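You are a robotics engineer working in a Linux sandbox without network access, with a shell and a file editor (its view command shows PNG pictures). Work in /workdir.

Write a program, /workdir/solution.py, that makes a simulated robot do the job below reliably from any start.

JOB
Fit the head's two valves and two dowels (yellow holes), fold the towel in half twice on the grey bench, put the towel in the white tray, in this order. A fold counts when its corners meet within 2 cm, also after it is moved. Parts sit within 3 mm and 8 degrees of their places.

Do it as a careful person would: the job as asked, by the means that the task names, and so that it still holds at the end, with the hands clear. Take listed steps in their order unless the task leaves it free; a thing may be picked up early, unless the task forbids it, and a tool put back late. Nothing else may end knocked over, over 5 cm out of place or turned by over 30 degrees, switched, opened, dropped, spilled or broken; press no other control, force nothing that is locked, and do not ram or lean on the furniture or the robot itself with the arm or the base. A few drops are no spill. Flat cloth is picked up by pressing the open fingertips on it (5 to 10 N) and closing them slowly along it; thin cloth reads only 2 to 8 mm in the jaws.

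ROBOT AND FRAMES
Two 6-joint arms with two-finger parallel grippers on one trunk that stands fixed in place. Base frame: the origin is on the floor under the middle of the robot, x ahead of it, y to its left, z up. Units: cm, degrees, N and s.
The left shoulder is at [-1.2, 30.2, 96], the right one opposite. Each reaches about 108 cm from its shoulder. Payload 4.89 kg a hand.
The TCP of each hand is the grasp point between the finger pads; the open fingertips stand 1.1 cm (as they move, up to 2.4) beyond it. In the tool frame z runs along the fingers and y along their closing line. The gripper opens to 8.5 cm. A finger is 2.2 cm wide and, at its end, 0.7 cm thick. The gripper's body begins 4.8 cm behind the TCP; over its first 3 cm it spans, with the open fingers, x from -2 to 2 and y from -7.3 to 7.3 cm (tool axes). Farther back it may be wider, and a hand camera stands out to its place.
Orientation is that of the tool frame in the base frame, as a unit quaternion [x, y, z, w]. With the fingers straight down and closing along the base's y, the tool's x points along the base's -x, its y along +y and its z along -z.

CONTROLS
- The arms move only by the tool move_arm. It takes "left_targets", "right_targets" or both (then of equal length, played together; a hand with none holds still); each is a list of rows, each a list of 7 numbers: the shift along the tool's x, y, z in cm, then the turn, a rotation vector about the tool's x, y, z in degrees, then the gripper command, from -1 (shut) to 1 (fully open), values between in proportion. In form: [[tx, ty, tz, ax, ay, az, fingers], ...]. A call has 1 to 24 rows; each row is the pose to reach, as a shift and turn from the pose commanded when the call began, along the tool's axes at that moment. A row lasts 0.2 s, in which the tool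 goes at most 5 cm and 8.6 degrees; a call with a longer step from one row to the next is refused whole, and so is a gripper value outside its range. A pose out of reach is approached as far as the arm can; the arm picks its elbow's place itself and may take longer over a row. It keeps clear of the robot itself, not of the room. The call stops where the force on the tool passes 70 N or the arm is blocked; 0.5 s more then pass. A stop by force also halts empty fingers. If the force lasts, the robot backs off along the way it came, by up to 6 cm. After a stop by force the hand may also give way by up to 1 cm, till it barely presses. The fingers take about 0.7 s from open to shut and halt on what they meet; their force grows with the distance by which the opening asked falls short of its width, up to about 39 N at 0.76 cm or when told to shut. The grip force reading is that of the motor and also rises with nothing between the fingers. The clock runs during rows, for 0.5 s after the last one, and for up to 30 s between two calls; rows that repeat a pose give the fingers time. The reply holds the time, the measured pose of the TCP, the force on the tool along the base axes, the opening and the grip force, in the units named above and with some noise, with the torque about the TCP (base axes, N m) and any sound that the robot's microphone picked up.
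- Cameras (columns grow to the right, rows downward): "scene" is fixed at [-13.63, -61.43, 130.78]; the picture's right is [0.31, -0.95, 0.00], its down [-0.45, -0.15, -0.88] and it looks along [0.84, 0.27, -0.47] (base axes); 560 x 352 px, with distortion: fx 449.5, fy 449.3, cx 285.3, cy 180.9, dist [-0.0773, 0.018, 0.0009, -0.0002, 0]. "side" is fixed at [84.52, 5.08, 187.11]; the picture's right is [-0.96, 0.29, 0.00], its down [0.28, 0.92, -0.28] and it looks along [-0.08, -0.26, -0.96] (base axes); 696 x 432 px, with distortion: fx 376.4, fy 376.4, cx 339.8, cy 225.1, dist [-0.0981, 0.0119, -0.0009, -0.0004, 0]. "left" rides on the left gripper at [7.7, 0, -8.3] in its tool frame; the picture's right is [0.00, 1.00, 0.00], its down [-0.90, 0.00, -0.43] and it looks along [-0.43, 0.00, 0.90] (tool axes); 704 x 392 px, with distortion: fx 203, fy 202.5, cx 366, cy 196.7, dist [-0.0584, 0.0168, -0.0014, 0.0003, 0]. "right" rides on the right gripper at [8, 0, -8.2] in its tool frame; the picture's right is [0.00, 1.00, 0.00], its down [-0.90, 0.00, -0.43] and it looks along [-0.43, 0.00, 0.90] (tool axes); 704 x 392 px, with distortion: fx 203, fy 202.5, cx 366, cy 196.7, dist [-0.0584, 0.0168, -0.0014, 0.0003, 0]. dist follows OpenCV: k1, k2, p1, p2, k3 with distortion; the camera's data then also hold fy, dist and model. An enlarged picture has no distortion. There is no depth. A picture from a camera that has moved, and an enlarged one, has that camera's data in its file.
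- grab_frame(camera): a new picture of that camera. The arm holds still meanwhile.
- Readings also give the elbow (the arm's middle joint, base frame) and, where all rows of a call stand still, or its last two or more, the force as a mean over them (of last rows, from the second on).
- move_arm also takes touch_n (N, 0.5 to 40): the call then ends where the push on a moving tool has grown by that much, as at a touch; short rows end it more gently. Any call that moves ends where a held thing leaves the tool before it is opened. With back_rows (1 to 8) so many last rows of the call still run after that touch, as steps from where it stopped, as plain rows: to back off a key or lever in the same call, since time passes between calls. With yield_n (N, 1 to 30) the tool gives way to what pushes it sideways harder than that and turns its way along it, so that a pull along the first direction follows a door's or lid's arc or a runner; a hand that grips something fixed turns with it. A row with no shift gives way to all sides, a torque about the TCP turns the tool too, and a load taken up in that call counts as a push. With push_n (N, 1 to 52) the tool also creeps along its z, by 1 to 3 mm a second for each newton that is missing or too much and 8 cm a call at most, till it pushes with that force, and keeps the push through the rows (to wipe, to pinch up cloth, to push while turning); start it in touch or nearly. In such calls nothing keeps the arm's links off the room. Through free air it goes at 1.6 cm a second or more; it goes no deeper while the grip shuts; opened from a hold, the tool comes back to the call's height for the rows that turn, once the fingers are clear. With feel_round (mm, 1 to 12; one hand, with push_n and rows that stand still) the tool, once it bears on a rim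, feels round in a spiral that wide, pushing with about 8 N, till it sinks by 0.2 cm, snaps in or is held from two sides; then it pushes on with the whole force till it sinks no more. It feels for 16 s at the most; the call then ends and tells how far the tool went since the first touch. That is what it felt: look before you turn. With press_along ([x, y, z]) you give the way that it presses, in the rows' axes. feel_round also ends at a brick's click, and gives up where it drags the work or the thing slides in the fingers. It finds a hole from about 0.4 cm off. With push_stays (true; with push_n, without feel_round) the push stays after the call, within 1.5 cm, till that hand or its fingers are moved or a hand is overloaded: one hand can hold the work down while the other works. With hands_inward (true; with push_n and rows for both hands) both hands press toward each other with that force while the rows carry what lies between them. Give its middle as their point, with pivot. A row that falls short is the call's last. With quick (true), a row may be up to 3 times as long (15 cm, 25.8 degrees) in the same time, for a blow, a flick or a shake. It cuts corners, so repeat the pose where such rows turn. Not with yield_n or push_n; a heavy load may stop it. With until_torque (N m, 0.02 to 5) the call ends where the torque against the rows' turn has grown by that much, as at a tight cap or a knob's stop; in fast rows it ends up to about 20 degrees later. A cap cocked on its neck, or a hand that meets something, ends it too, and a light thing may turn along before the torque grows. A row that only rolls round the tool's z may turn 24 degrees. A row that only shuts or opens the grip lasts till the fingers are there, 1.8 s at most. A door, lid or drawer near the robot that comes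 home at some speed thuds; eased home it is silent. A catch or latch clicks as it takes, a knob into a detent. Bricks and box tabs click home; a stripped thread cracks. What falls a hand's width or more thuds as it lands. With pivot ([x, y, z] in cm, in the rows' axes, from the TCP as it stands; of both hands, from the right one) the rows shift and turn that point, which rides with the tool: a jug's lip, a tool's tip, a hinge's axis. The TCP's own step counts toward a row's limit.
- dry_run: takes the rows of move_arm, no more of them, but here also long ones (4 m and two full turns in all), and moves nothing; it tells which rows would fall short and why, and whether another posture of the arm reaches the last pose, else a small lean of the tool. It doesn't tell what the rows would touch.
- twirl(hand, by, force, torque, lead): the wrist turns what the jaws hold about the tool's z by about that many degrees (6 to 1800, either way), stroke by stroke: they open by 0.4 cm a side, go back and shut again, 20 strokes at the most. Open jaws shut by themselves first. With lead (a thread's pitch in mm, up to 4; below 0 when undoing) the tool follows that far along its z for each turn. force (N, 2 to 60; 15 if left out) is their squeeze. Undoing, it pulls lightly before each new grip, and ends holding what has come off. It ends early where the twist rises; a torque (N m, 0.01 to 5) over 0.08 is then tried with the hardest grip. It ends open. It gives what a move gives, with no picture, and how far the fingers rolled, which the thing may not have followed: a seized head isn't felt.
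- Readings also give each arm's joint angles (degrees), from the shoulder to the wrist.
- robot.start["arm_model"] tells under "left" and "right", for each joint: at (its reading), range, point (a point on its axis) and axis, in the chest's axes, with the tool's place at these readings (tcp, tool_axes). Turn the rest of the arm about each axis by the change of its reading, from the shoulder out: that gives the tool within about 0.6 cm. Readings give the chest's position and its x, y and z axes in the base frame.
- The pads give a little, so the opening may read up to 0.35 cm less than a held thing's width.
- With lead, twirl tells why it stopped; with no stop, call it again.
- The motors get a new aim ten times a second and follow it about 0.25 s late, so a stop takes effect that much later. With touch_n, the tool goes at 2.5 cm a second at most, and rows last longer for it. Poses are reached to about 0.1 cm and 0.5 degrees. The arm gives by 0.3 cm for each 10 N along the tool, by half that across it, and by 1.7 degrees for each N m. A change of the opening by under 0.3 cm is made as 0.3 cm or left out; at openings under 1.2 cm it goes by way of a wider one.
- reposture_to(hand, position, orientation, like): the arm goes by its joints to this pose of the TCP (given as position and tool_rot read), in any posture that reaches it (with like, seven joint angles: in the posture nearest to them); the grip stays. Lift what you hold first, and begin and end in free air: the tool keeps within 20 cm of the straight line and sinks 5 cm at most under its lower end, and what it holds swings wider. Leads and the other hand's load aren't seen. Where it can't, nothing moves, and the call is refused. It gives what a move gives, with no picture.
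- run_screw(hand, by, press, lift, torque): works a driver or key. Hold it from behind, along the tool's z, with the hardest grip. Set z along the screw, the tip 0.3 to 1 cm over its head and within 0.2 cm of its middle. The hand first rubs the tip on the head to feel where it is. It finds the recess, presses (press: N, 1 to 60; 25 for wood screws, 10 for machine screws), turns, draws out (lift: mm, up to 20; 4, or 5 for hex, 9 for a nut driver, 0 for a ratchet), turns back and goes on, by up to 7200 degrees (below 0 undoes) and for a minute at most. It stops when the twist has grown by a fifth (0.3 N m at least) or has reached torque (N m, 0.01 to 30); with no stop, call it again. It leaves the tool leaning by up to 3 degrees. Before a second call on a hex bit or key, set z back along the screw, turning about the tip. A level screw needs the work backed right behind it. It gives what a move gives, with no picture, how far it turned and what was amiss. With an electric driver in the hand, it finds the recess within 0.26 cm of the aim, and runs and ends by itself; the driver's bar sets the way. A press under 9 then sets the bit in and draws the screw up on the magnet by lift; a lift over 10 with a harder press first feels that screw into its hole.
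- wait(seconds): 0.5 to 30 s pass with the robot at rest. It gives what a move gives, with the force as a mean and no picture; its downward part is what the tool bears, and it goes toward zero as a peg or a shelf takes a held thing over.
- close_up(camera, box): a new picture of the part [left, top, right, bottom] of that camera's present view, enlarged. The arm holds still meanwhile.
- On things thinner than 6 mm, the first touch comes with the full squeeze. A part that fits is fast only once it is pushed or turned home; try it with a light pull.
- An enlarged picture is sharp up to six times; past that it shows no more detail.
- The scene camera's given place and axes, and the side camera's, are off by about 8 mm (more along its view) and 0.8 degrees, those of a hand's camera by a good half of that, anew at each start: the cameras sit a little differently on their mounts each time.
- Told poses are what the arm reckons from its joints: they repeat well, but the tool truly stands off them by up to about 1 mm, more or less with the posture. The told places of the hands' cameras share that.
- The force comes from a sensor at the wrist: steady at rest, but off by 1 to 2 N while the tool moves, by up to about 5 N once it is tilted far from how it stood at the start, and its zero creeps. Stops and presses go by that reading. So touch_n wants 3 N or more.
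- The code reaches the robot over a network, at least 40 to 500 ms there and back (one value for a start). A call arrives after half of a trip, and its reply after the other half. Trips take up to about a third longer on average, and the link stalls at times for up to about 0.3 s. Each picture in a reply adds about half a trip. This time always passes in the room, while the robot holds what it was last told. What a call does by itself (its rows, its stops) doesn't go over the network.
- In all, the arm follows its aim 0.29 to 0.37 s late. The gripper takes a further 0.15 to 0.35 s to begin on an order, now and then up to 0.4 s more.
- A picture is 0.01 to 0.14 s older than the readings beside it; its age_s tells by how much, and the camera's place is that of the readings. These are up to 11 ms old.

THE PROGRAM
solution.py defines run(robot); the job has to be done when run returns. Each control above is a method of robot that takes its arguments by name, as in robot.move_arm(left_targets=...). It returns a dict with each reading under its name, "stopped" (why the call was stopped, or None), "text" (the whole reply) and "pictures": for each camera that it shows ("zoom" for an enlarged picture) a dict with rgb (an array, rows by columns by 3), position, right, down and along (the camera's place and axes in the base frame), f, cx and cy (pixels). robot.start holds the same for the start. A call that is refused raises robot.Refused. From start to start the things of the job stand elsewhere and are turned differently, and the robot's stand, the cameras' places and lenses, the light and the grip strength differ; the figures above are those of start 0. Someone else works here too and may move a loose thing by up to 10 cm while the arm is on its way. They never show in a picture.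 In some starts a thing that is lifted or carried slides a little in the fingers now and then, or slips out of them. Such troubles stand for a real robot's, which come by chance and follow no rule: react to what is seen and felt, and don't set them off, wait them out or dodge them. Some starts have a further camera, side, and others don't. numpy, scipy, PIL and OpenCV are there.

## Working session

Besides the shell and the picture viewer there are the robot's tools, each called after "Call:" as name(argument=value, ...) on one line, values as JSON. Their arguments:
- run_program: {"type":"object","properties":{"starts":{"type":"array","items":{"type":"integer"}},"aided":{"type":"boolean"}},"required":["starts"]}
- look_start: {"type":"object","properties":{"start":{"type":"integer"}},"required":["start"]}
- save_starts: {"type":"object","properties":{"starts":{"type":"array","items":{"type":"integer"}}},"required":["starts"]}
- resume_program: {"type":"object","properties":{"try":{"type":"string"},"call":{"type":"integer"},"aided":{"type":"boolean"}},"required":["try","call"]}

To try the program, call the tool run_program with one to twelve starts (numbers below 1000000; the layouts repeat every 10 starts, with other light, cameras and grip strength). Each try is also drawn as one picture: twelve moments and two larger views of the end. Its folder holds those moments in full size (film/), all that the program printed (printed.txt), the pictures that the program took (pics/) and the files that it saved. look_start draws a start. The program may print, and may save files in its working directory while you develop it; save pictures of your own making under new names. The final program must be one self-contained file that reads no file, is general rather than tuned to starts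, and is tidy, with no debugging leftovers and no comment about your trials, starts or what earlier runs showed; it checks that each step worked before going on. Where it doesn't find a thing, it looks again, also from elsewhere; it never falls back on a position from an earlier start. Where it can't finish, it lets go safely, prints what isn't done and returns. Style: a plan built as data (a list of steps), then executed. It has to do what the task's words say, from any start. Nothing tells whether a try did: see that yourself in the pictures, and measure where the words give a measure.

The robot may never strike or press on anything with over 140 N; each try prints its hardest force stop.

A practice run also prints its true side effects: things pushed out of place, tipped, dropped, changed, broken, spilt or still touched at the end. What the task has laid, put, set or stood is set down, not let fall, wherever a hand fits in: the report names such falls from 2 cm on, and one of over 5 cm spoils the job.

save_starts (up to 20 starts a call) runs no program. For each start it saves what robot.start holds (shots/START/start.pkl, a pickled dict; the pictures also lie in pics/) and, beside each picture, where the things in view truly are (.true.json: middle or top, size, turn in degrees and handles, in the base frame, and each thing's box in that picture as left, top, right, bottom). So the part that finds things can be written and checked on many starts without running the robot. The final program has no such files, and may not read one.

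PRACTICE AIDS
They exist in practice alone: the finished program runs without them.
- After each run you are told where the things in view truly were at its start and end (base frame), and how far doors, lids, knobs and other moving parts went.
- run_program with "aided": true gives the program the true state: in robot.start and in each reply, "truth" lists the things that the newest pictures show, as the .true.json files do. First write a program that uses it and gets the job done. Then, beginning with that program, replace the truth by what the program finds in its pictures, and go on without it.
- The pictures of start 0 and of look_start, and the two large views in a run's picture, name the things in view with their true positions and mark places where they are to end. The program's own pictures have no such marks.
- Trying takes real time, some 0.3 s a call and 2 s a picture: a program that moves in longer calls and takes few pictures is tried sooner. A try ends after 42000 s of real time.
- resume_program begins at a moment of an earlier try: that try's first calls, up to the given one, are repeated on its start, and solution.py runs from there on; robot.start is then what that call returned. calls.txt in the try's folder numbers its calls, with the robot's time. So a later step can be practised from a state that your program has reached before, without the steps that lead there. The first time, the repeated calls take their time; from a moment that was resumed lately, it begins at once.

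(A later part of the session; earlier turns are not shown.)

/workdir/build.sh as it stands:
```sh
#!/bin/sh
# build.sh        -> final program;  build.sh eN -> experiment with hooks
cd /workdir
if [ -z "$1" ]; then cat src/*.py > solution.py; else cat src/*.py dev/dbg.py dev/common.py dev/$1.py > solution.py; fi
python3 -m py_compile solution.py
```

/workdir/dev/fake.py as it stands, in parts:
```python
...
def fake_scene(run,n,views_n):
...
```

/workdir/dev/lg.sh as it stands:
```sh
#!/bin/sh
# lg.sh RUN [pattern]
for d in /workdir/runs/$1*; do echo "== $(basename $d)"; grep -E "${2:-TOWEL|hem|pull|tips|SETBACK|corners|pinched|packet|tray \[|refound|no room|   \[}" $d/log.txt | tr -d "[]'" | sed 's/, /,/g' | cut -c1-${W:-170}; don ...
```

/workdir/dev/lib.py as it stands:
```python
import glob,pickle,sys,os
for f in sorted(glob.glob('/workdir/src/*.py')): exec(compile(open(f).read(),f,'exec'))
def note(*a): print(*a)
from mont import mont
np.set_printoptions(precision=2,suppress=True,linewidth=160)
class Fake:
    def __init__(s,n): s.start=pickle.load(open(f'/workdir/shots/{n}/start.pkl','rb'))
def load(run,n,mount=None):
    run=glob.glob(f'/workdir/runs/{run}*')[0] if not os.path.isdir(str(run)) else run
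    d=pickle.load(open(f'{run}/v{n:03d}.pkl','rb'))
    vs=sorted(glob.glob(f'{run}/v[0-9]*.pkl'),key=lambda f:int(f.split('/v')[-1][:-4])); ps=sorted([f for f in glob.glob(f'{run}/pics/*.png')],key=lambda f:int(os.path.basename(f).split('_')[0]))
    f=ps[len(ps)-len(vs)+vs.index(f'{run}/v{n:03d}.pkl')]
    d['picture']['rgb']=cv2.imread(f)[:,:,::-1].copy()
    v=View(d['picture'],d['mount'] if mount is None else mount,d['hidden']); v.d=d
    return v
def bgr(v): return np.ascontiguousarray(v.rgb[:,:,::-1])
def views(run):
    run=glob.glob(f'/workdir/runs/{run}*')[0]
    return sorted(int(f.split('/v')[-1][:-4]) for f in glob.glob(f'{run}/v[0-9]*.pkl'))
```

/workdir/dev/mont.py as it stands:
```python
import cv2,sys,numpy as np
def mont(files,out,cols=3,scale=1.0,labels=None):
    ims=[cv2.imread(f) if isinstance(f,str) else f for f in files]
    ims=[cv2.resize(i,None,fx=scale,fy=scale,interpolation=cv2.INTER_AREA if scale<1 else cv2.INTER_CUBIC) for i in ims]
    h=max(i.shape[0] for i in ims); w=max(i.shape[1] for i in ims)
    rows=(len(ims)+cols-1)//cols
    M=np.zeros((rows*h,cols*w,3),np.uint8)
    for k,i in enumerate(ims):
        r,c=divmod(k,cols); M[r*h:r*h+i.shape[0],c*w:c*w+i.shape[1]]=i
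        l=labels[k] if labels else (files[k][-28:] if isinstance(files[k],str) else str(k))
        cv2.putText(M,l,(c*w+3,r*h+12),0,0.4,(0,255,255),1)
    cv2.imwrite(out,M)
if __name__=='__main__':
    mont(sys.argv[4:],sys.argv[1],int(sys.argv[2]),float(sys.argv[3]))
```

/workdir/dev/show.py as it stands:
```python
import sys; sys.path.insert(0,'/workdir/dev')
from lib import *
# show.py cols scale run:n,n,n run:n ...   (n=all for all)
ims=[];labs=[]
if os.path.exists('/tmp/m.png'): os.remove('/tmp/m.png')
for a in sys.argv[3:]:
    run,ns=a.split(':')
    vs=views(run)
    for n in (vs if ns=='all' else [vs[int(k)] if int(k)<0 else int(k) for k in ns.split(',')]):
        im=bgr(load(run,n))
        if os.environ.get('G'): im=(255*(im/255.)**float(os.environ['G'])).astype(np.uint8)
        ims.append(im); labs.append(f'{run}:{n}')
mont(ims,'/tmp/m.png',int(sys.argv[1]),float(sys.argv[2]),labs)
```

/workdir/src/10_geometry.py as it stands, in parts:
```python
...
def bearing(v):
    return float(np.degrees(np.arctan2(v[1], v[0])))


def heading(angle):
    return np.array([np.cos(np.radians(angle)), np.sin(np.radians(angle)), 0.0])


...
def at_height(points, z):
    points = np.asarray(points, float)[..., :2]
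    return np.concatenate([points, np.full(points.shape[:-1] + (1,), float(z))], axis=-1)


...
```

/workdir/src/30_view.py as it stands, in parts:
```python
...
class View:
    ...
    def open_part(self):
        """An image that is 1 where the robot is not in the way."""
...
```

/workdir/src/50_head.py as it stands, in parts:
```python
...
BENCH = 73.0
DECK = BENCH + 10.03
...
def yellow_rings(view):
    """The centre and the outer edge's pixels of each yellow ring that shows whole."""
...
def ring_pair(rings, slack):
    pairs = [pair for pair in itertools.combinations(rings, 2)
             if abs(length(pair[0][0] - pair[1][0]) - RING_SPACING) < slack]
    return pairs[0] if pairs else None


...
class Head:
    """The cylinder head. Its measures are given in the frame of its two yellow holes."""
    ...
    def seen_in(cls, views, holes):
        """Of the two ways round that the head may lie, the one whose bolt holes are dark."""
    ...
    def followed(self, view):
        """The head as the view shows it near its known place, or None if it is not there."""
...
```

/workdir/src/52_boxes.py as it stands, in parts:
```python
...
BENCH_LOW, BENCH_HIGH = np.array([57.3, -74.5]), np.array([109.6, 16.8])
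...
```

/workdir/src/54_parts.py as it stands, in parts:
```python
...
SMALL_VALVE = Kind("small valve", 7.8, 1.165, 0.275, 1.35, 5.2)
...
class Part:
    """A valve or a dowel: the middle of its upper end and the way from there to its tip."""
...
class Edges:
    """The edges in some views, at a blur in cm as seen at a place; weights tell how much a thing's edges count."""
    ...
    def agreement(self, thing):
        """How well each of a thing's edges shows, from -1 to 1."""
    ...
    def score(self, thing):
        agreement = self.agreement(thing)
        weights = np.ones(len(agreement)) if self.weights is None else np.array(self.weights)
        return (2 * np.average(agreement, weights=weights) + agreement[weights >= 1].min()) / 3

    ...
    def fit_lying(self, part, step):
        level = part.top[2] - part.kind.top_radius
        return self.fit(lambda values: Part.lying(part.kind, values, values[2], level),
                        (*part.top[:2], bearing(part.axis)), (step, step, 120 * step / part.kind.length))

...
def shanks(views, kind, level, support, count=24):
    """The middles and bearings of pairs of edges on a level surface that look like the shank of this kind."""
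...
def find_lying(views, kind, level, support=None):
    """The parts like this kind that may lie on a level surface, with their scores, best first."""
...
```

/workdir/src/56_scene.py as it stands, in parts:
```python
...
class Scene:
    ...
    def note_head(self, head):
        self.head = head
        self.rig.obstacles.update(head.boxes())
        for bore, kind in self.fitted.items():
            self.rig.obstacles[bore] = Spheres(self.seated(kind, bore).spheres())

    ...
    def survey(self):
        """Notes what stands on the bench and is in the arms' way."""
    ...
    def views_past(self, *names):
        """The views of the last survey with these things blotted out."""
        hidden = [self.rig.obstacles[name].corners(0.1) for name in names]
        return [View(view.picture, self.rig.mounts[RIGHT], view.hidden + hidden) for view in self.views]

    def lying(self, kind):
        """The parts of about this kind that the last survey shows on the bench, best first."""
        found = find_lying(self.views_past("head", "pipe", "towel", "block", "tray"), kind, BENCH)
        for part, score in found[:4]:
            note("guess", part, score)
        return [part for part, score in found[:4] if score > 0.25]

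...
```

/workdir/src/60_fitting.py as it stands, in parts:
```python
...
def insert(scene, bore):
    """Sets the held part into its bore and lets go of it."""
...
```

Call:
run_program(starts=[26,33,40,41], aided=true)

```text
start 26: the program ran to its end; ended at 426 s after 235 calls; force stops 0; side effects: none; picture: runs/053_start26/film.png
truly, at the start (base frame, cm): scraped cylinder head middle [70.4, -42.0, 78.0], turned -14.0 degrees; big lapped valve middle [76.3, -59.1, 73.8], turned -70.0 degrees; small lapped valve middle [62.7, -59.8, 73.7], turned 86.0 degrees; dowel sleeve middle [68.7, -65.1, 77.6], turned -93.0 degrees; dowel sleeve middle [68.5, -68.5, 77.6], turned -93.0 degrees; towel middle [76.1, -12.8, 74.9], its own corners [[75.7, -16.2, 73.1], [83.9, -20.7, 75.8], [84.2, -5.9, 73.1], [63.2, -5.2, 73.1]], 29% lying open; grey bench top [83.5, -28.8, 73.0], turned -90.0 degrees; white tray top [94.6, -52.8, 73.4], turned -91.0 degrees
truly, at the end (base frame, cm): scraped cylinder head middle [72.9, -48.8, 78.0], turned -14.0 degrees; big lapped valve middle [76.3, -59.1, 73.8], turned -70.0 degrees; small lapped valve middle [62.7, -59.8, 73.7], turned 86.0 degrees; dowel sleeve middle [68.7, -65.1, 77.6], turned -93.0 degrees; dowel sleeve middle [68.5, -68.5, 77.6], turned -93.0 degrees; towel middle [76.1, -12.8, 74.9], its own corners [[75.7, -16.2, 73.1], [83.9, -20.7, 75.8], [84.2, -5.9, 73.1], [63.2, -5.2, 73.1]], 29% lying open; grey bench top [83.5, -28.8, 73.0], turned -90.0 degrees; white tray top [94.6, -52.8, 73.4], turned -91.0 degrees; valve block middle [73.4, -67.1, 75.2], turned -93.0 degrees
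set the first valve into its guide: something is in the way at the small valve
set the first valve into its guide: no part is where one seemed to be
set the first valve into its guide: no part is where one seemed to be
set the first valve into its guide: no part is where one seemed to be
set the first valve into its guide: no part is where one seemed to be
set the first valve into its guide: no part is where one seemed to be
not done: set the first valve into its guide
not done: press the first valve home
not done: set the second valve into its guide
not done: press the second valve home
not done: set the first dowel into its hole
not done: press the first dowel home
not done: set the second dowel into its hole
not done: press the second dowel home
not done: spread the towel
not done: fold the towel in half
not done: fold the towel in half again
not done: put the towel in the tray

start 33: the program ran to its end; ended at 807 s after 410 calls; force stops 0; side effects: none; picture: runs/053_start33/film.png
truly, at the start (base frame, cm): scraped cylinder head middle [72.7, -37.9, 78.0], turned -70.0 degrees; big lapped valve middle [72.6, -72.2, 73.8], turned -55.0 degrees; small lapped valve middle [71.4, -58.5, 73.7], turned 133.0 degrees; dowel sleeve middle [61.5, -53.4, 77.6], turned -90.0 degrees; dowel sleeve middle [61.5, -56.8, 77.6], turned -90.0 degrees; towel middle [77.8, -14.3, 74.7], its own corners [[75.9, -19.8, 73.1], [87.4, -20.1, 76.1], [87.9, -2.1, 73.5], [63.0, -10.3, 73.1]], 34% lying open; grey bench top [83.4, -28.8, 73.0], turned -90.0 degrees; white tray top [95.7, -53.8, 73.4], turned -90.0 degrees; valve block middle [66.3, -55.1, 75.2], turned -90.0 degrees
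truly, at the end (base frame, cm): scraped cylinder head middle [72.6, -37.8, 78.0], turned -70.0 degrees; big lapped valve middle [72.7, -38.3, 77.8], turned 89.0 degrees; small lapped valve middle [69.9, -39.2, 77.7], turned 32.0 degrees; dowel sleeve middle [68.8, -42.4, 83.2], turned 156.0 degrees; dowel sleeve middle [74.0, -34.9, 83.2], turned -90.0 degrees; towel middle [69.5, -9.3, 73.4], its own corners [[63.0, -18.1, 73.8], [61.8, -17.2, 73.1], [62.1, -20.0, 73.1], [62.2, -20.6, 73.4]], 28% lying open; grey bench top [83.4, -28.8, 73.0], turned -90.0 degrees; white tray top [95.7, -53.8, 73.4], turned -90.0 degrees; valve block middle [66.3, -55.1, 75.2], turned -90.0 degrees
spread the towel: the fingers missed the towel
fold the towel in half again: the towel's corners do not meet
fold the towel in half again: the towel has to be laid out anew
fold the towel in half: the towel has to be laid out anew
spread the towel: the left hand has no clear way to [75. -1. 79.]
spread the towel: the left hand has no clear way to [75. -1. 79.]
not done: spread the towel
not done: fold the towel in half
not done: fold the towel in half again
not done: put the towel in the tray

start 40: the program ran to its end; ended at 726 s after 347 calls; force stops 0; side effects: none; picture: runs/053_start40/film.png
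truly, at the start (base frame, cm): scraped cylinder head middle [69.5, -38.2, 78.0], turned -144.0 degrees; big lapped valve middle [66.7, -69.8, 73.8], turned 112.0 degrees; small lapped valve middle [75.7, -69.7, 73.7], turned 166.0 degrees; dowel sleeve middle [63.4, -57.9, 77.6], turned -94.0 degrees; dowel sleeve middle [63.1, -61.3, 77.6], turned -94.0 degrees; towel middle [84.3, -5.0, 74.8], its own corners [[82.3, -8.0, 73.1], [85.6, -15.5, 75.6], [96.4, -8.4, 73.1], [78.0, 8.6, 73.1]], 30% lying open; grey bench top [83.5, -28.8, 73.0], turned -90.0 degrees; white tray top [96.5, -58.4, 73.4], turned -89.0 degrees; valve block middle [68.0, -59.9, 75.2], turned -94.0 degrees
truly, at the end (base frame, cm): scraped cylinder head middle [69.8, -38.6, 78.0], turned -142.0 degrees; big lapped valve middle [69.3, -38.9, 77.8], turned 15.0 degrees; small lapped valve middle [67.6, -36.4, 77.7], turned -123.0 degrees; dowel sleeve middle [72.9, -39.0, 83.2], turned -54.0 degrees; dowel sleeve middle [64.3, -36.3, 83.2], turned -44.0 degrees; towel middle [95.7, -58.2, 73.8], its own corners [[88.1, -48.8, 73.9], [89.1, -48.3, 74.4], [87.9, -48.7, 74.2], [88.5, -48.5, 74.1]], 27% lying open; grey bench top [83.5, -28.8, 73.0], turned -90.0 degrees; white tray top [96.5, -58.4, 73.4], turned -89.0 degrees; valve block middle [68.0, -59.9, 75.2], turned -94.0 degrees

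start 41: the program ran to its end; ended at 858 s after 425 calls; force stops 0; side effects: none; picture: runs/053_start41/film.png
truly, at the start (base frame, cm): scraped cylinder head middle [69.0, -43.2, 78.0], turned 30.0 degrees; big lapped valve middle [77.9, -66.5, 73.8], turned 117.0 degrees; small lapped valve middle [64.7, -70.2, 73.7], turned 1.0 degrees; dowel sleeve middle [63.5, -61.9, 77.6], turned -124.0 degrees; dowel sleeve middle [61.6, -64.7, 77.6], turned -124.0 degrees; towel middle [80.6, -11.6, 74.8], its own corners [[75.5, -13.7, 73.1], [86.4, -21.8, 76.5], [88.4, -14.0, 73.1], [75.3, 2.6, 73.1]], 31% lying open; grey bench top [83.4, -28.8, 73.0], turned -90.0 degrees; white tray top [96.6, -51.7, 73.4], turned -88.0 degrees; valve block middle [66.5, -66.1, 75.2], turned -124.0 degrees
truly, at the end (base frame, cm): scraped cylinder head middle [69.3, -42.2, 78.0], turned 30.0 degrees; big lapped valve middle [69.8, -41.9, 77.8], turned -35.0 degrees; small lapped valve middle [71.2, -44.7, 77.7], turned 3.0 degrees; dowel sleeve middle [74.5, -45.2, 83.2], turned -78.0 degrees; dowel sleeve middle [66.2, -41.3, 83.2], turned -93.0 degrees; towel middle [95.8, -51.7, 73.8], its own corners [[87.9, -42.7, 73.5], [88.9, -41.8, 74.0], [88.2, -42.7, 73.9], [87.5, -42.5, 73.6]], 26% lying open; grey bench top [83.4, -28.8, 73.0], turned -90.0 degrees; white tray top [96.7, -51.7, 73.4], turned -88.0 degrees; valve block middle [66.5, -66.1, 75.2], turned -124.0 degrees
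set the second valve into its guide: the right hand did not arrive (stopped in row 10 (right hand): the held thing left the tool; the commanded pose is now the measured one)
set the second valve into its guide: the small valve is not in the fingers
```

```bash
cd /workdir; W=150 dev/lg.sh 053 "SETBACK|STEP (spread|fold|put)|SPREAD|packet|left the tool|SLID"
```

```text
== 053_start26
36 61s SETBACK Setback(something is in the way at the small valve) 
79 132s SETBACK Setback(no part is where one seemed to be) 
121 206s SETBACK Setback(no part is where one seemed to be) 
159 274s SETBACK Setback(no part is where one seemed to be) 
193 339s SETBACK Setback(no part is where one seemed to be) 
232 416s SETBACK Setback(no part is where one seemed to be) 
== 053_start33
236 431s STEP spread the towel
264 484s SETBACK Setback(the fingers missed the towel) 
267 490s STEP spread the towel
317 595s STEP fold the towel in half
351 686s packet 80.5,4.55,59.08,4.36,59.22,-25.49,80.91,-25.18 0.83,0.45,1.09,0.33 -0.75 0.38 0.0
351 686s STEP fold the towel in half again
351 686s packet 80.5,4.55,59.08,4.36,59.22,-25.49,80.91,-25.18 0.83,0.45,1.09,0.33 -0.75 0.38 0.0
  TOWEL  63.0,-18.1,73.8,61.8,-17.2,73.1,62.1,-20.0,73.1,62.2,-20.6,73.4 0.28 74.6 SPREAD 3.44
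381 758s packet 77.51,1.21,62.84,1.85,61.74,-20.61,76.5,-21.03 -0.02,1.88,0.07,1.66 -0.43 0.14 0.0
381 758s SETBACK Setback("the towels corners do not meet") 
382 759s STEP fold the towel in half again
382 759s SETBACK Undone(the towel has to be laid out anew) 
383 761s STEP fold the towel in half
383 761s SETBACK Undone(the towel has to be laid out anew) 
384 762s STEP spread the towel
385 766s SETBACK Setback(the left hand has no clear way to 75. -1. 79.) 
386 768s STEP spread the towel
  TOWEL  63.0,-18.1,73.8,61.8,-17.2,73.1,62.1,-20.0,73.1,62.2,-20.6,73.4 0.28 74.6 SPREAD 3.44
407 801s SETBACK Setback(the left hand has no clear way to 75. -1. 79.) 
== 053_start40
204 382s STEP spread the towel
253 486s STEP fold the towel in half
287 579s packet 83.04,7.73,62.54,7.44,62.55,-22.39,83.05,-21.88 -0.1,0.43,-0.09,0.2 -0.56 0.26 0.0
287 579s STEP fold the towel in half again
287 579s packet 83.04,7.73,62.54,7.44,62.55,-22.39,83.05,-21.88 -0.1,0.43,-0.09,0.2 -0.56 0.26 0.0
  TOWEL  62.8,-18.1,73.3,61.6,-17.1,73.1,61.6,-17.4,73.2,62.3,-18.1,73.1 0.26 74.9 SPREAD 1.57
316 651s packet 76.94,2.58,62.2,3.03,61.45,-18.26,76.39,-18.24 0.05,0.7,0.24,0.23 -0.67 0.11 0.0
316 651s STEP put the towel in the tray
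316 651s packet 76.94,2.58,62.2,3.03,61.45,-18.26,76.39,-18.24 0.05,0.7,0.24,0.23 -0.67 0.11 0.0
  TOWEL taken 75.9,-13.4,73.3,75.0,-14.6,73.1,75.2,-14.6,73.2,75.9,-13.9,73.1 0.26 74.8 SPREAD 1.51
  TOWEL  88.1,-48.8,73.9,89.1,-48.3,74.4,87.9,-48.7,74.2,88.5,-48.5,74.1 0.27 75.6 SPREAD 1.28
345 719s packet 88.92,-68.9,103.48,-68.58,102.67,-48.12,87.87,-48.53 -0.14,-0.12,0.1,-0.2 -0.37 0.14 0.0
== 053_start41
   103 stopped in row 10 (right hand): the held thing left the tool; the commanded pose is now the measured one {heard: thud}
103 211s SETBACK Setback(the right hand did not arrive (stopped in row 10 (right hand): the held thing left the tool; the commanded pose is now the me
   141 stopped in row 6 (right hand): the held thing left the tool; the commanded pose is now the measured one {}
141 272s SETBACK Setback(the small valve is not in the fingers) 
285 528s STEP spread the towel
332 625s STEP fold the towel in half
366 718s packet 82.38,5.87,62.14,5.08,64.29,-24.71,84.33,-23.42 -0.34,0.47,-0.52,-0.04 -0.2 0.42 0.0
366 718s STEP fold the towel in half again
366 718s packet 82.38,5.87,62.14,5.08,64.29,-24.71,84.33,-23.42 -0.34,0.47,-0.52,-0.04 -0.2 0.42 0.0
  TOWEL  63.5,-18.5,73.9,63.0,-18.2,73.1,63.3,-17.7,73.3,62.8,-18.4,73.6 0.26 75.2 SPREAD 1.02
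395 789s packet 77.97,2.13,63.3,2.12,62.81,-18.38,77.56,-18.53 -0.03,-0.09,0.05,0.05 -0.3 0.12 0.0
395 789s STEP put the towel in the tray
395 789s packet 77.97,2.13,63.3,2.12,62.81,-18.38,77.56,-18.53 -0.03,-0.09,0.05,0.05 -0.3 0.12 0.0
  TOWEL taken 75.5,-16.2,73.9,75.2,-16.7,73.1,74.7,-16.4,73.3,75.4,-17.0,73.6 0.25 75.2 SPREAD 1.02
  TOWEL  87.9,-42.7,73.5,88.9,-41.8,74.0,88.2,-42.7,73.9,87.5,-42.5,73.6 0.26 75.1 SPREAD 1.62
423 852s packet 89.93,-62.65,103.74,-61.66,102.4,-41.24,87.74,-42.28 -0.85,-0.14,-0.0,-0.11 -0.51 0.19 0.0
```

```bash
cd /workdir; head -48 runs/053_start26/log.txt | cut -c1-150; python3 - <<'E'
import sys; sys.path.insert(0,'/workdir/dev')
from lib import *
print(views('053_start26')[14:45])
E
```

```text
1 2s STEP set the first valve into its guide
15 21s calibrated 12 [68.7, -39.29, 71.97, -47.76, 0.15, -0.25, 0.12, 0.25, -0.38, 0.11] [0.09, 0.29]
28 37s guess small valve < small [-0.05, -0.09, 0.02] tilt 83 83 > 0.62
28 37s guess small valve < big l [-0.06, -0.05, -0.08] tilt 82 83 > 0.57
28 37s guess small valve < big l [29.13, -15.01, -0.08] tilt 82 83 > 0.33
28 37s guess small valve < big l [20.47, -8.0, -0.08] tilt 82 83 > 0.28
32 48s close small valve < small [-0.12, -0.04, 0.02] tilt 83 83 > 0.63
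32 48s hold 10.89 [88, -4, 2.34, 1]
35 59s last small valve < small [-0.1, -0.05, 0.02] tilt 83 83 > 0.68
36 61s SETBACK Setback('something is in the way at the small valve') 
37 62s STEP set the first valve into its guide
55 86s guess small valve < dowel [1.61, 4.17, -3.88] tilt 0 83 > 0.29
55 86s guess small valve < big l [25.07, -8.34, -0.08] tilt 82 83 > 0.26
55 86s guess small valve < big l [19.44, -8.23, -0.08] tilt 82 83 > 0.18
55 86s guess small valve < big l [32.17, 71.16, -0.08] tilt 82 83 > 0.18
59 96s close small valve < dowel [1.29, 4.39, -3.88] tilt 0 83 > 0.18
63 103s close small valve < big l [24.84, -8.16, -0.08] tilt 82 83 > 0.24
67 111s close big valve < big l [28.15, -4.07, 0.42] tilt 82 82 > 0.19
71 118s close big valve < big l [25.1, 19.02, 0.42] tilt 82 82 > 0.21
75 127s close big valve < small [2.95, 9.78, 10.15] tilt 83 82 > 0.28
79 132s close big valve < small [5.37, 9.8, 10.15] tilt 83 82 > 0.23
79 132s SETBACK Setback('no part is where one seemed to be') 
80 136s STEP set the first valve into its guide
93 153s guess small valve < big l [8.48, -8.25, -0.08] tilt 82 83 > 0.35
93 153s guess small valve < big l [22.97, -8.24, -0.08] tilt 82 83 > 0.3
93 153s guess small valve < dowel [1.16, 4.61, -3.88] tilt 0 83 > 0.29
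93 153s guess small valve < big l [28.8, -14.67, -0.08] tilt 82 83 > 0.22
97 163s close big valve < big l [7.98, -8.09, 0.02] tilt 82 82 > 0.23
101 168s close big valve < big l [25.17, -7.5, 0.02] tilt 82 82 > 0.21
105 174s close big valve < dowel [1.18, 4.43, -3.78] tilt 0 82 > 0.21
109 185s close big valve < big l [27.48, -3.75, 0.42] tilt 82 82 > 0.21
113 190s close big valve < big l [27.89, 16.3, 0.42] tilt 82 82 > 0.18
117 201s close big valve < small [5.44, 10.94, 10.15] tilt 83 82 > 0.31
121 206s close big valve < small [2.05, 7.92, 10.15] tilt 83 82 > 0.27
121 206s SETBACK Setback('no part is where one seemed to be') 
122 210s STEP set the first valve into its guide
135 229s guess small valve < dowel [1.67, 3.97, -3.88] tilt 0 83 > 0.3
135 229s guess small valve < big l [29.18, -15.35, -0.08] tilt 82 83 > 0.3
135 229s guess small valve < big l [28.07, -8.19, -0.08] tilt 82 83 > 0.24
135 229s guess small valve < big l [18.38, -8.5, -0.08] tilt 82 83 > 0.18
139 239s close small valve < dowel [1.59, 4.06, -3.88] tilt 0 83 > 0.19
143 245s close big valve < big l [29.4, -15.14, 0.02] tilt 82 82 > 0.24
147 254s close big valve < big l [25.08, 19.25, 0.42] tilt 82 82 > 0.26
151 260s close big valve < big l [27.77, -3.76, 0.42] tilt 82 82 > 0.27
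155 270s close big valve < small [2.98, 9.82, 10.15] tilt 83 82 > 0.35
159 274s close big valve < small [5.21, 10.0, 10.15] tilt 83 82 > 0.28
159 274s SETBACK Setback('no part is where one seemed to be') 
160 278s STEP set the first valve into its guide
[30, 32, 35, 40, 42, 44, 46, 48, 50, 51, 53, 55, 57, 59, 61, 63, 65, 67, 69, 71, 73, 75, 77, 79, 82, 84, 86, 88, 90, 92, 93]
```

```bash
cd /workdir; G=0.7 python3 dev/show.py 3 0.62 053_start26:32,35,40,42,44,50; python3 - <<'E'
import sys; sys.path.insert(0,'/workdir/dev')
from lib import *
for n in (28,30,32,35,40):
    v=load('053_start26',n); print(n,v.d['poses']['right'],[t['centre'] for t in v.d['truth'] if 'cylinder' in t['name']])
E
```

```text
28 [ 73.98 -51.97 103.86   0.12  -9.64   0.12] [[70.4, -42.0, 78.0]]
30 [ 65.77 -57.25  86.98   5.04  -5.06  29.97] [[70.4, -42.0, 78.0]]
32 [ 65.98 -56.    86.65 -15.11  -5.17 119.62] [[72.4, -48.5, 78.0]]
35 [  64.14  -60.03   76.87    5.28    3.84 -183.67] [[72.9, -48.8, 78.0]]
40 [ 57.98 -52.09 104.04  14.82   0.21  -0.12] [[72.9, -48.8, 78.0]]
```

View /tmp/m.png

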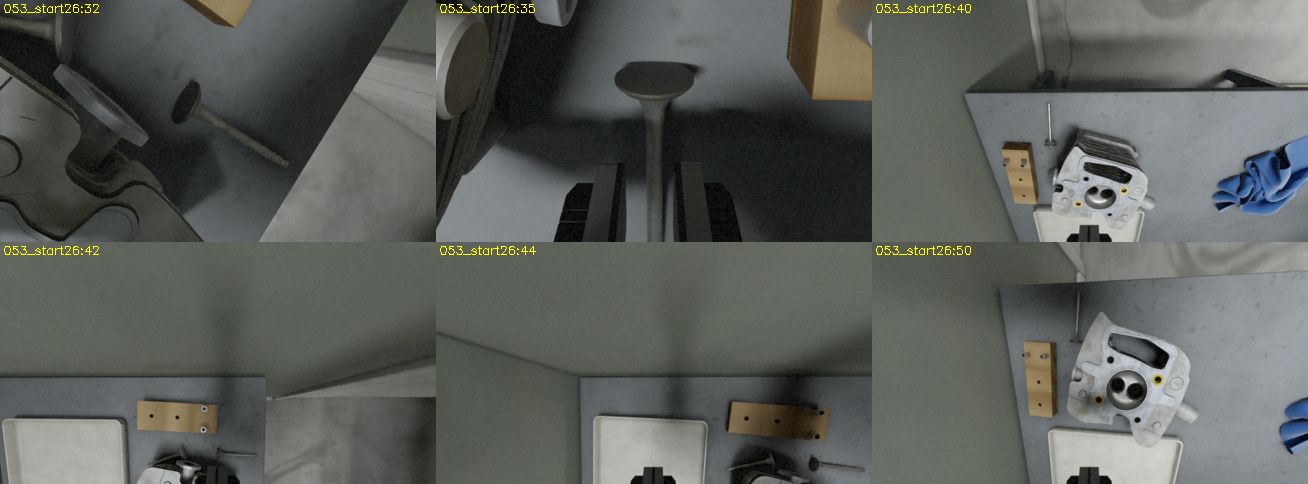

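```bash
cd /workdir; cat > /tmp/r4.py <<'E'
import sys; sys.path.insert(0,'/workdir/dev')
from fake import *
run='053_start26'
rig,sc,v=fake_scene(run,55,(17,19,21,23,25,27))
print(sc.head.holes)
v=load(run,55); pair=ring_pair(yellow_rings(load(run,53)),0.5)
holes=at_height([c for c,_ in pair],DECK); h=Head.seen_in([v],holes).followed(v); print(h.holes)
sc.note_head(h); sc.views=[load(run,k) for k in (40,42,44,46,48,50)]; sc.survey()
vs=sc.views_past("head", "pipe", "towel", "block", "tray")
for k,o in rig.obstacles.items():
    if isinstance(o,Box): print(k,o.middle,o.half,o.yaw)
mont([(bgr(v)*(0.4+0.6*v.open_part()[...,None])*1.5).clip(0,255).astype(np.uint8) for v in vs],'/tmp/m.png',3,0.62,['']*6)
print([(p.middle,s) for p,s in find_lying(vs,SMALL_VALVE,BENCH)[:5]])
print(shanks(vs,SMALL_VALVE,BENCH,None)[:8])
E
python3 /tmp/r4.py
```

```text
[[ 71.97 -47.76  83.03]
 [ 68.7  -39.29  83.03]]
[[ 74.5  -54.53  83.03]
 [ 71.25 -46.06  83.03]]
bench [ 83.45 -28.85  36.5 ] [26.15 45.65 36.5 ] 0.0
side wall [ 40.  -87.5 125. ] [ 90.   12.5 125. ] 0.0
back wall [120.   0. 125.] [ 10. 100. 125.] 0.0
shelf [ 92.35  70.   100.  ] [ 22.65  50.   100.  ] 0.0
head [ 72.4  -50.74  78.03] [8.9  8.75 5.  ] -14.226272560470733
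pipe [ 76.5  -40.76  77.03] [1.7 2.2 4. ] -14.226272560470733
block [ 73.31 -67.21  74.8 ] [7.  2.5 1.8] 176.7558729301443
tray [ 94.49 -52.8   74.4 ] [14.   10.75  1.4 ] 89.69352681823894
towel [ 77.24 -10.94  75.  ] [ 9.72 11.65  2.  ] 28.610462188720703
[(array([ 70.31, -60.93,  73.72]), np.float64(0.29426227367374586)), (array([101.37, -67.44,  73.72]), np.float64(0.25974291267590754)), (array([ 95.74, -67.33,  73.72]), np.float64(0.18495932405575852)), (array([108.47,  12.06,  73.72]), np.float64(0.18078385806922634)), (array([ 78.28, -74.34,  73.72]), np.float64(0.15255895282546375))]
[(array([ 61.67, -60.  ]), np.float64(168.0)), (array([ 62.55, -74.38]), np.float64(8.0)), (array([ 81.42, -74.62]), np.float64(168.0)), (array([ 99.05, -74.75]), np.float64(164.0)), (array([ 72.17, -61.75]), np.float64(164.0)), (array([ 56.67, -19.75]), np.float64(80.0)), (array([ 93.3 , -74.62]), np.float64(16.0)), (array([ 85.42, -74.62]), np.float64(164.0))]
```

View /tmp/m.png

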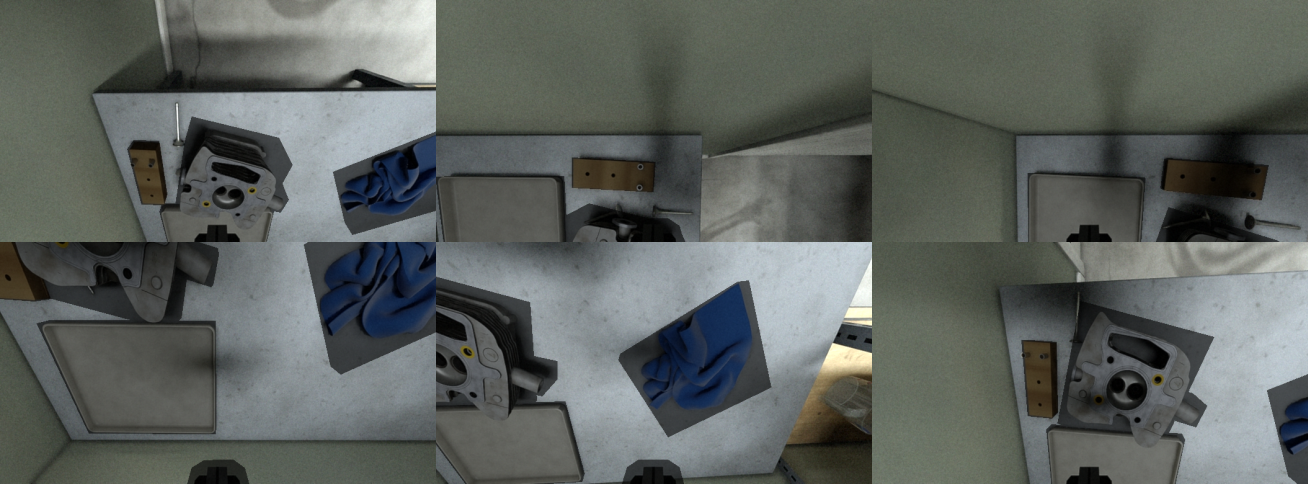

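```bash
cd /workdir; cat >> /tmp/r4.py <<'E'
import time
kind=SMALL_VALVE; level=BENCH
t0=time.time(); S=shanks(vs,SMALL_VALVE,BENCH,None); t1=time.time()
edges = Edges(vs, at_height((BENCH_LOW + BENCH_HIGH) / 2, level), 0.1)
middle,yaw=S[0]
for way in (yaw,yaw+180,yaw+8,yaw+188):
    t2=time.time()
    guesses = [Part.lying(kind, middle - share * kind.length * heading(way)[:2], way, level) for share in np.arange(0.3, 0.9, 0.03)]
    g=max(guesses,key=edges.score); t3=time.time(); p,s=edges.fit_lying(g,0.2); print(way,g.top,edges.score(g),p.top,bearing(p.axis),s,edges.agreement(p),t1-t0,t3-t2,time.time()-t3)
g=Part.lying(kind,(66.5,-60.1),176); p,s=edges.fit_lying(g,0.2); print(p.top,bearing(p.axis),s,edges.agreement(p))
E
python3 /tmp/r4.py | tail -5
```

```text
168.0 [ 66.48 -61.02  74.17] 0.23920651647121752 [ 66.42 -60.06  74.17] 176.7976248282568 0.5934077524078103 [0.71 0.53 0.64] 2.270965099334717 0.02417612075805664 0.07684493064880371
348.0 [ 57.56 -59.12  74.17] 0.3133480371338038 [ 57.49 -60.09  74.17] 0.07907171123855505 0.5044698606024715 [ 0.64  0.54 -0.5 ] 2.270965099334717 0.02339792251586914 0.0889589786529541
176.0 [ 66.58 -60.34  74.17] 0.3782629779840098 [ 66.43 -60.06  74.17] 176.69973540441208 0.5938877961398955 [0.71 0.53 0.64] 2.270965099334717 0.02289605140686035 0.05449938774108887
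356.0 [ 57.47 -59.71  74.17] 0.47582270283167066 [ 57.48 -59.62  74.17] -3.6947135614191993 0.498062798085281 [ 0.64  0.53 -0.53] 2.270965099334717 0.025643110275268555 0.0542149543762207
[ 66.42 -60.06  74.17] 176.79603410408413 0.5938282459876624 [0.71 0.53 0.64]
```

```bash
cd /workdir; sed -n '/STEP spread/,$p' runs/053_start33/log.txt | tr -d "[]'" | sed 's/, /,/g' | cut -c1-200 | head -75
```

```text
236 431s STEP spread the towel
  TOWEL  75.9,-19.8,73.1,87.4,-20.1,76.1,87.9,-2.1,73.5,63.0,-10.3,73.1 0.34 78.8
256 460s spots {right: 85.22,-4.66,73.2,-10.59,left: 66.69,-10.7,73.2,227.94} {right: 85.22,-4.66,73.2,-7.59,6.51,139.41,left: 66.69,-10.7,73.2,9.51,3.08,17.94}
259 467s still 0.0 247.09
262 474s pressed right,73.38,1.5,-0.8,7.5 left,73.4,-1.0,-0.2,6.1
263 482s pinched right,73.34,2.0,-0.7,6.6,0.0 left,73.5,0.6,-0.5,7.2,0.16
264 484s SETBACK Setback(the fingers missed the towel) 
267 490s STEP spread the towel
  TOWEL  75.9,-19.8,73.1,87.5,-20.1,76.0,88.0,-1.9,73.6,62.7,-10.9,73.1 0.35 78.7
287 525s spots {right: 85.48,-4.27,73.2,-8.93,left: 66.23,-11.16,73.2,226.39} {right: 85.48,-4.27,73.2,-7.78,6.28,141.07,left: 66.23,-11.16,73.2,14.39,4.23,16.39}
290 532s still 0.0 258.59
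292 537s pressed right,73.37,0.8,-1.2,7.1 left,73.51,-0.3,-0.6,5.4
293 545s pinched right,73.32,1.2,-0.8,7.8,0.2 left,73.48,0.4,-1.3,6.8,0.23
295 553s at 65.29,-9.01,112.54,0.24,20.35 right,-3.0,2.0,90.0,0.2 left,9.0,-1.0,-90.0,0.23
297 558s at 65.3,-8.99,112.5,0.05,25.04 right,2.0,2.0,90.0,0.2 left,9.0,-1.0,-90.0,0.23
299 561s at 65.24,-8.99,112.52,0.26,25.38 right,2.0,2.0,90.0,0.2 left,9.0,0.0,-90.0,0.23
300 562s pull 25.38
  TOWEL hanging 65.0,1.9,75.6,64.1,-25.6,77.7,67.9,-23.1,111.3,66.4,6.0,111.9 0.07 113.9
303 570s at 69.27,-8.94,103.46,0.36,24.89 right,2.0,2.0,90.0,0.2 left,19.0,1.0,-90.0,0.23
304 570s hem 57.05,-22.88,73.2
  TOWEL  55.7,1.7,69.5,56.3,-27.1,71.3,70.8,-23.1,101.0,70.2,5.8,102.7 0.35 104.8
305 572s at 70.78,-8.97,104.96,0.12,24.82 right,2.0,2.0,91.0,0.2 left,25.0,6.0,-90.0,0.23
306 572s hem 63.55,1.09,73.2
  TOWEL  63.5,2.2,73.4,65.3,-27.0,73.1,72.5,-23.0,102.7,71.9,5.7,104.6 0.2 106.3
308 579s at 80.82,-8.98,77.43,0.02,24.93 right,-3.0,-3.0,90.0,0.2 left,49.0,18.0,-90.0,0.23
310 582s at 80.83,-8.96,85.41,0.03,24.89 right,-3.0,2.0,90.0,4.0 left,49.0,18.0,-90.0,4.04
  TOWEL  63.3,2.2,73.5,65.5,-26.8,73.1,81.3,-22.7,73.4,82.0,5.7,73.2 0.49 76.1
317 595s corners 0.49 63.32,2.19,-41,13.75,65.65,-26.83,49,11.0,84.27,-25.44,138,2.0
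317 595s STEP fold the towel in half
317 595s corners 0.49 63.32,2.19,-41,13.75,65.65,-26.83,49,11.0,84.27,-25.44,138,2.0
321 608s left mount 0.14,0.55,0.47,0.0,0.0,0.0
323 612s still 0.0 432.59
332 636s taken right,1.8,-2.2,4.3,0.2 left,0.4,-2.1,1.3,0.2
  TOWEL taken 55.7,5.4,74.0,55.5,-23.7,74.1,71.4,-21.0,73.3,74.5,7.5,73.1 0.49 76.1
335 646s at 53.29,-9.03,109.68,0.06,24.5 right,24.0,2.0,90.0,0.16 left,27.0,2.0,-90.0,0.16
338 658s at 83.41,-9.01,90.01,-0.1,24.54 right,24.0,1.0,90.0,0.16 left,59.0,19.0,-90.0,0.16
339 663s at 69.37,-9.5,79.99,-0.18,24.48 right,54.0,7.0,98.0,0.16 left,54.0,-7.0,-98.0,0.16
341 663s tips 61.29,4.73,73.2,62.05,-24.75,73.2
  TOWEL  68.3,4.8,80.9,68.0,-24.3,81.2,62.2,-24.2,73.2,61.0,5.0,73.3 0.54 81.2
342 667s at 63.35,-10.4,74.49,1.53,24.47 right,55.0,8.0,98.0,0.16 left,54.0,-8.0,-98.0,0.16
344 672s at 56.37,-10.41,79.43,1.61,24.54 right,55.0,8.0,98.0,1.27 left,55.0,-8.0,-98.0,1.27
  TOWEL  61.3,3.9,73.7,61.9,-25.4,73.4,59.3,-24.6,73.2,58.9,4.6,73.3 0.55 73.8
351 686s packet 80.5,4.55,59.08,4.36,59.22,-25.49,80.91,-25.18 0.83,0.45,1.09,0.33 -0.75 0.38 0.0
351 686s STEP fold the towel in half again
351 686s packet 80.5,4.55,59.08,4.36,59.22,-25.49,80.91,-25.18 0.83,0.45,1.09,0.33 -0.75 0.38 0.0
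353 689s still 0.0 464.83
363 714s taken right,2.9,-2.6,11.2,0.29 left,1.4,-3.0,7.9,0.29
  TOWEL taken 55.2,-17.3,74.4,84.6,-17.5,73.4,83.8,-20.1,73.1,54.9,-19.8,74.8 0.54 74.8
366 723s at 53.32,-8.98,97.55,0.01,16.74 right,22.0,3.0,90.0,0.23 left,29.0,-8.0,-90.0,0.29
368 732s at 77.44,-8.94,83.86,0.06,17.0 right,22.0,3.0,90.0,0.23 left,46.0,-8.0,-90.0,0.23
369 734s at 69.72,-9.44,79.96,0.08,16.85 right,54.0,7.0,98.0,0.23 left,55.0,-8.0,-98.0,0.23
371 734s tips 62.81,1.68,73.2,62.74,-20.38,73.2
  TOWEL  68.2,-17.7,81.1,62.6,-17.1,73.1,63.0,-20.0,73.1,67.8,-20.2,81.6 0.3 81.6
372 739s at 64.97,-9.77,74.48,-0.09,16.77 right,54.0,8.0,98.0,0.23 left,54.0,-7.0,-98.0,0.23
374 744s at 57.97,-9.8,79.47,-0.3,16.86 right,54.0,8.0,98.0,1.23 left,54.0,-7.0,-98.0,1.23
  TOWEL  63.0,-18.1,73.8,61.8,-17.2,73.1,62.1,-20.0,73.1,62.2,-20.6,73.4 0.28 74.6 SPREAD 3.44
381 758s packet 77.51,1.21,62.84,1.85,61.74,-20.61,76.5,-21.03 -0.02,1.88,0.07,1.66 -0.43 0.14 0.0
381 758s SETBACK Setback("the towels corners do not meet") 
382 759s STEP fold the towel in half again
382 759s SETBACK Undone(the towel has to be laid out anew) 
383 761s STEP fold the towel in half
383 761s SETBACK Undone(the towel has to be laid out anew) 
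384 762s STEP spread the towel
384 762s spots {right: 73.62,-18.45,73.2,267.59,left: 74.63,-0.86,73.2,88.59} {right: 73.62,-18.45,73.2,2.68,4.22,57.59,left: 74.63,-0.86,73.2,-4.79,8.78,-61.41}
385 766s SETBACK Setback(the left hand has no clear way to 75. -1. 79.) 
386 768s STEP spread the towel
  TOWEL  63.0,-18.1,73.8,61.8,-17.2,73.1,62.1,-20.0,73.1,62.2,-20.6,73.4 0.28 74.6 SPREAD 3.44
406 796s spots {right: 73.64,-18.51,73.2,269.06,left: 74.63,-0.91,73.2,89.74} {right: 73.64,-18.51,73.2,2.57,4.29,59.06,left: 74.63,-0.91,73.2,-4.96,8.68,-60.26}
407 801s SETBACK Setback(the left hand has no clear way to 75. -1. 79.) 
```

```bash
cd /workdir; cat > dev/folds.py <<'E'
import sys,glob,re,numpy as np
np.set_printoptions(precision=1,suppress=True)
def C(l): return np.array(eval(l[l.index('[['):l.index(']]')+2]))
for a in sys.argv[1:]:
  for d in sorted(glob.glob(f'/workdir/runs/{a}*')):
    L=open(d+'/log.txt').read().split('\n')
    for i,l in enumerate(L):
        if ' tips ' in l and 'TOWEL' in L[i+1]:
            nx=[x for x in L[i+2:] if 'TOWEL  ' in x or ' tips ' in x]
            if not nx or 'tips' in nx[0]: continue
            A,B=C(L[i+1]),C(nx[0]); low=np.argsort(A[:,2])[:2]; top=np.argsort(A[:,2])[2:]
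            low=low[np.argsort(-A[low,1])]; top=top[np.argsort(-A[top,1])]
            print(d[-12:],l.split()[0],'F1' if abs(A[low[0],1]-A[low[1],1])>9 else '  F2','lower x',A[low,0],'slid',(B-A)[low,0],'top-lower x',B[top,0]-B[low,0],'y',B[top,1]-B[low,1])
E
python3 dev/folds.py 048 049 05
```

```text
s/048_start1 101 F1 lower x [62.7 63.4] slid [-1.3 -0.7] top-lower x [0.8 0.4] y [0.4 0.2]
s/048_start1 130   F2 lower x [63.  64.7] slid [-0.3 -0.1] top-lower x [ 0.  -1.6] y [0.6 0.2]
s/048_start7 101 F1 lower x [61.5 62.8] slid [-1.2 -0.6] top-lower x [1.2 0.6] y [0.7 0.1]
s/048_start7 130   F2 lower x [62.3 63.5] slid [-0.1 -0.1] top-lower x [-0.4 -1. ] y [1.3 0.2]
s/051_start4 73 F1 lower x [62.3 64.2] slid [ 0.  -0.4] top-lower x [-0.2  0.1] y [-0.6 -0.9]
s/051_start4 102   F2 lower x [62.6 62.3] slid [-1.  -0.8] top-lower x [0.2 0.9] y [-0.6 -0.3]
/053_start33 341 F1 lower x [61.  62.2] slid [-2.1 -2.9] top-lower x [2.4 2.6] y [-0.7 -0.8]
/053_start33 371   F2 lower x [62.6 63. ] slid [-0.8 -0.9] top-lower x [1.2 0.1] y [-0.9 -0.6]
/053_start40 277 F1 lower x [62.6 63.9] slid [-0.1 -1.3] top-lower x [0.5 0.6] y [-0.5 -0.6]
/053_start40 306   F2 lower x [62.9 62.8] slid [-1.3 -1.2] top-lower x [1.2 0.7] y [-1.  -0.7]
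/053_start41 356 F1 lower x [63.  64.8] slid [-0.9 -0.4] top-lower x [-0.1 -0.3] y [-0.9 -0.9]
/053_start41 385   F2 lower x [63.4 63.1] slid [-0.1 -0.1] top-lower x [-0.5  0.5] y [-0.7 -0.3]
```

```bash
cd /workdir; cat dev/res.sh; cat dev/e34.py; sed -n 330,336p runs/053_start33/calls.txt; grep calibrated runs/053_start33/log.txt runs/053_start40/log.txt; grep "left mount" runs/053_start40/log.txt; grep -n "taken" runs/053_start40/log.txt | cut -c1-60
```

```text
#!/bin/sh
# res.sh N FOLDS PLACE TRIES
cd /workdir; ./build.sh e34; echo "N,FOLDS,PLACE,TRIES=$1,$2,$3,($4,)" >> solution.py
def run(robot):
    rig,scene=resumed(robot,N)
    t=TRAYS[N]; rig.obstacles['tray']=Tray((t[0],t[1],74.4),TRAY_SIZE,t[2])
    scene.folds,scene.facing,scene.spreads=FOLDS,90,1
    if PLACE: look_at_towel(scene,PLACE)
    else: attempt(scene,'rec',put_towel_down)
    plan=few(PLAN[8:],*TRIES)
    execute(scene,plan[0 if FOLDS is None else FOLDS+1:])
330 631.4 s move_arm
331 633.7 s move_arm
332 636.4 s move_arm
333 636.5 s grab_frame
334 642.0 s move_arm
335 646.5 s move_arm
336 650.8 s move_arm
runs/053_start33/log.txt:15 21s calibrated 12 [68.88, -42.55, 74.03, -35.07, 0.15, 0.43, 0.08, 0.25, 0.31, 0.16] [0.07, 0.18]
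runs/053_start40/log.txt:15 22s calibrated 12 [64.07, -35.76, 72.68, -38.66, 0.31, 0.25, 0.17, 0.21, -0.5, 0.4] [0.09, 0.27]
257 498s left mount [-0.1, 0.29, -0.01, 0.0, 0.0, 0.0]
98:268 528s taken ['right', [1.6, -1.2, 8.7], 0.2] ['left', 
99:  TOWEL taken [[56.8, 6.5, 73.3], [55.3, -21.6, 74.6], [7
112:298 607s taken ['right', [1.7, -1.7, 8.2], 0.27] ['left'
113:  TOWEL taken [[55.5, -17.2, 74.6], [84.5, -17.1, 73.5],
126:326 676s taken ['right', [2.0, -2.0, 11.5], 0.32]
127:  TOWEL taken [[75.9, -13.4, 73.3], [75.0, -14.6, 73.1],
```

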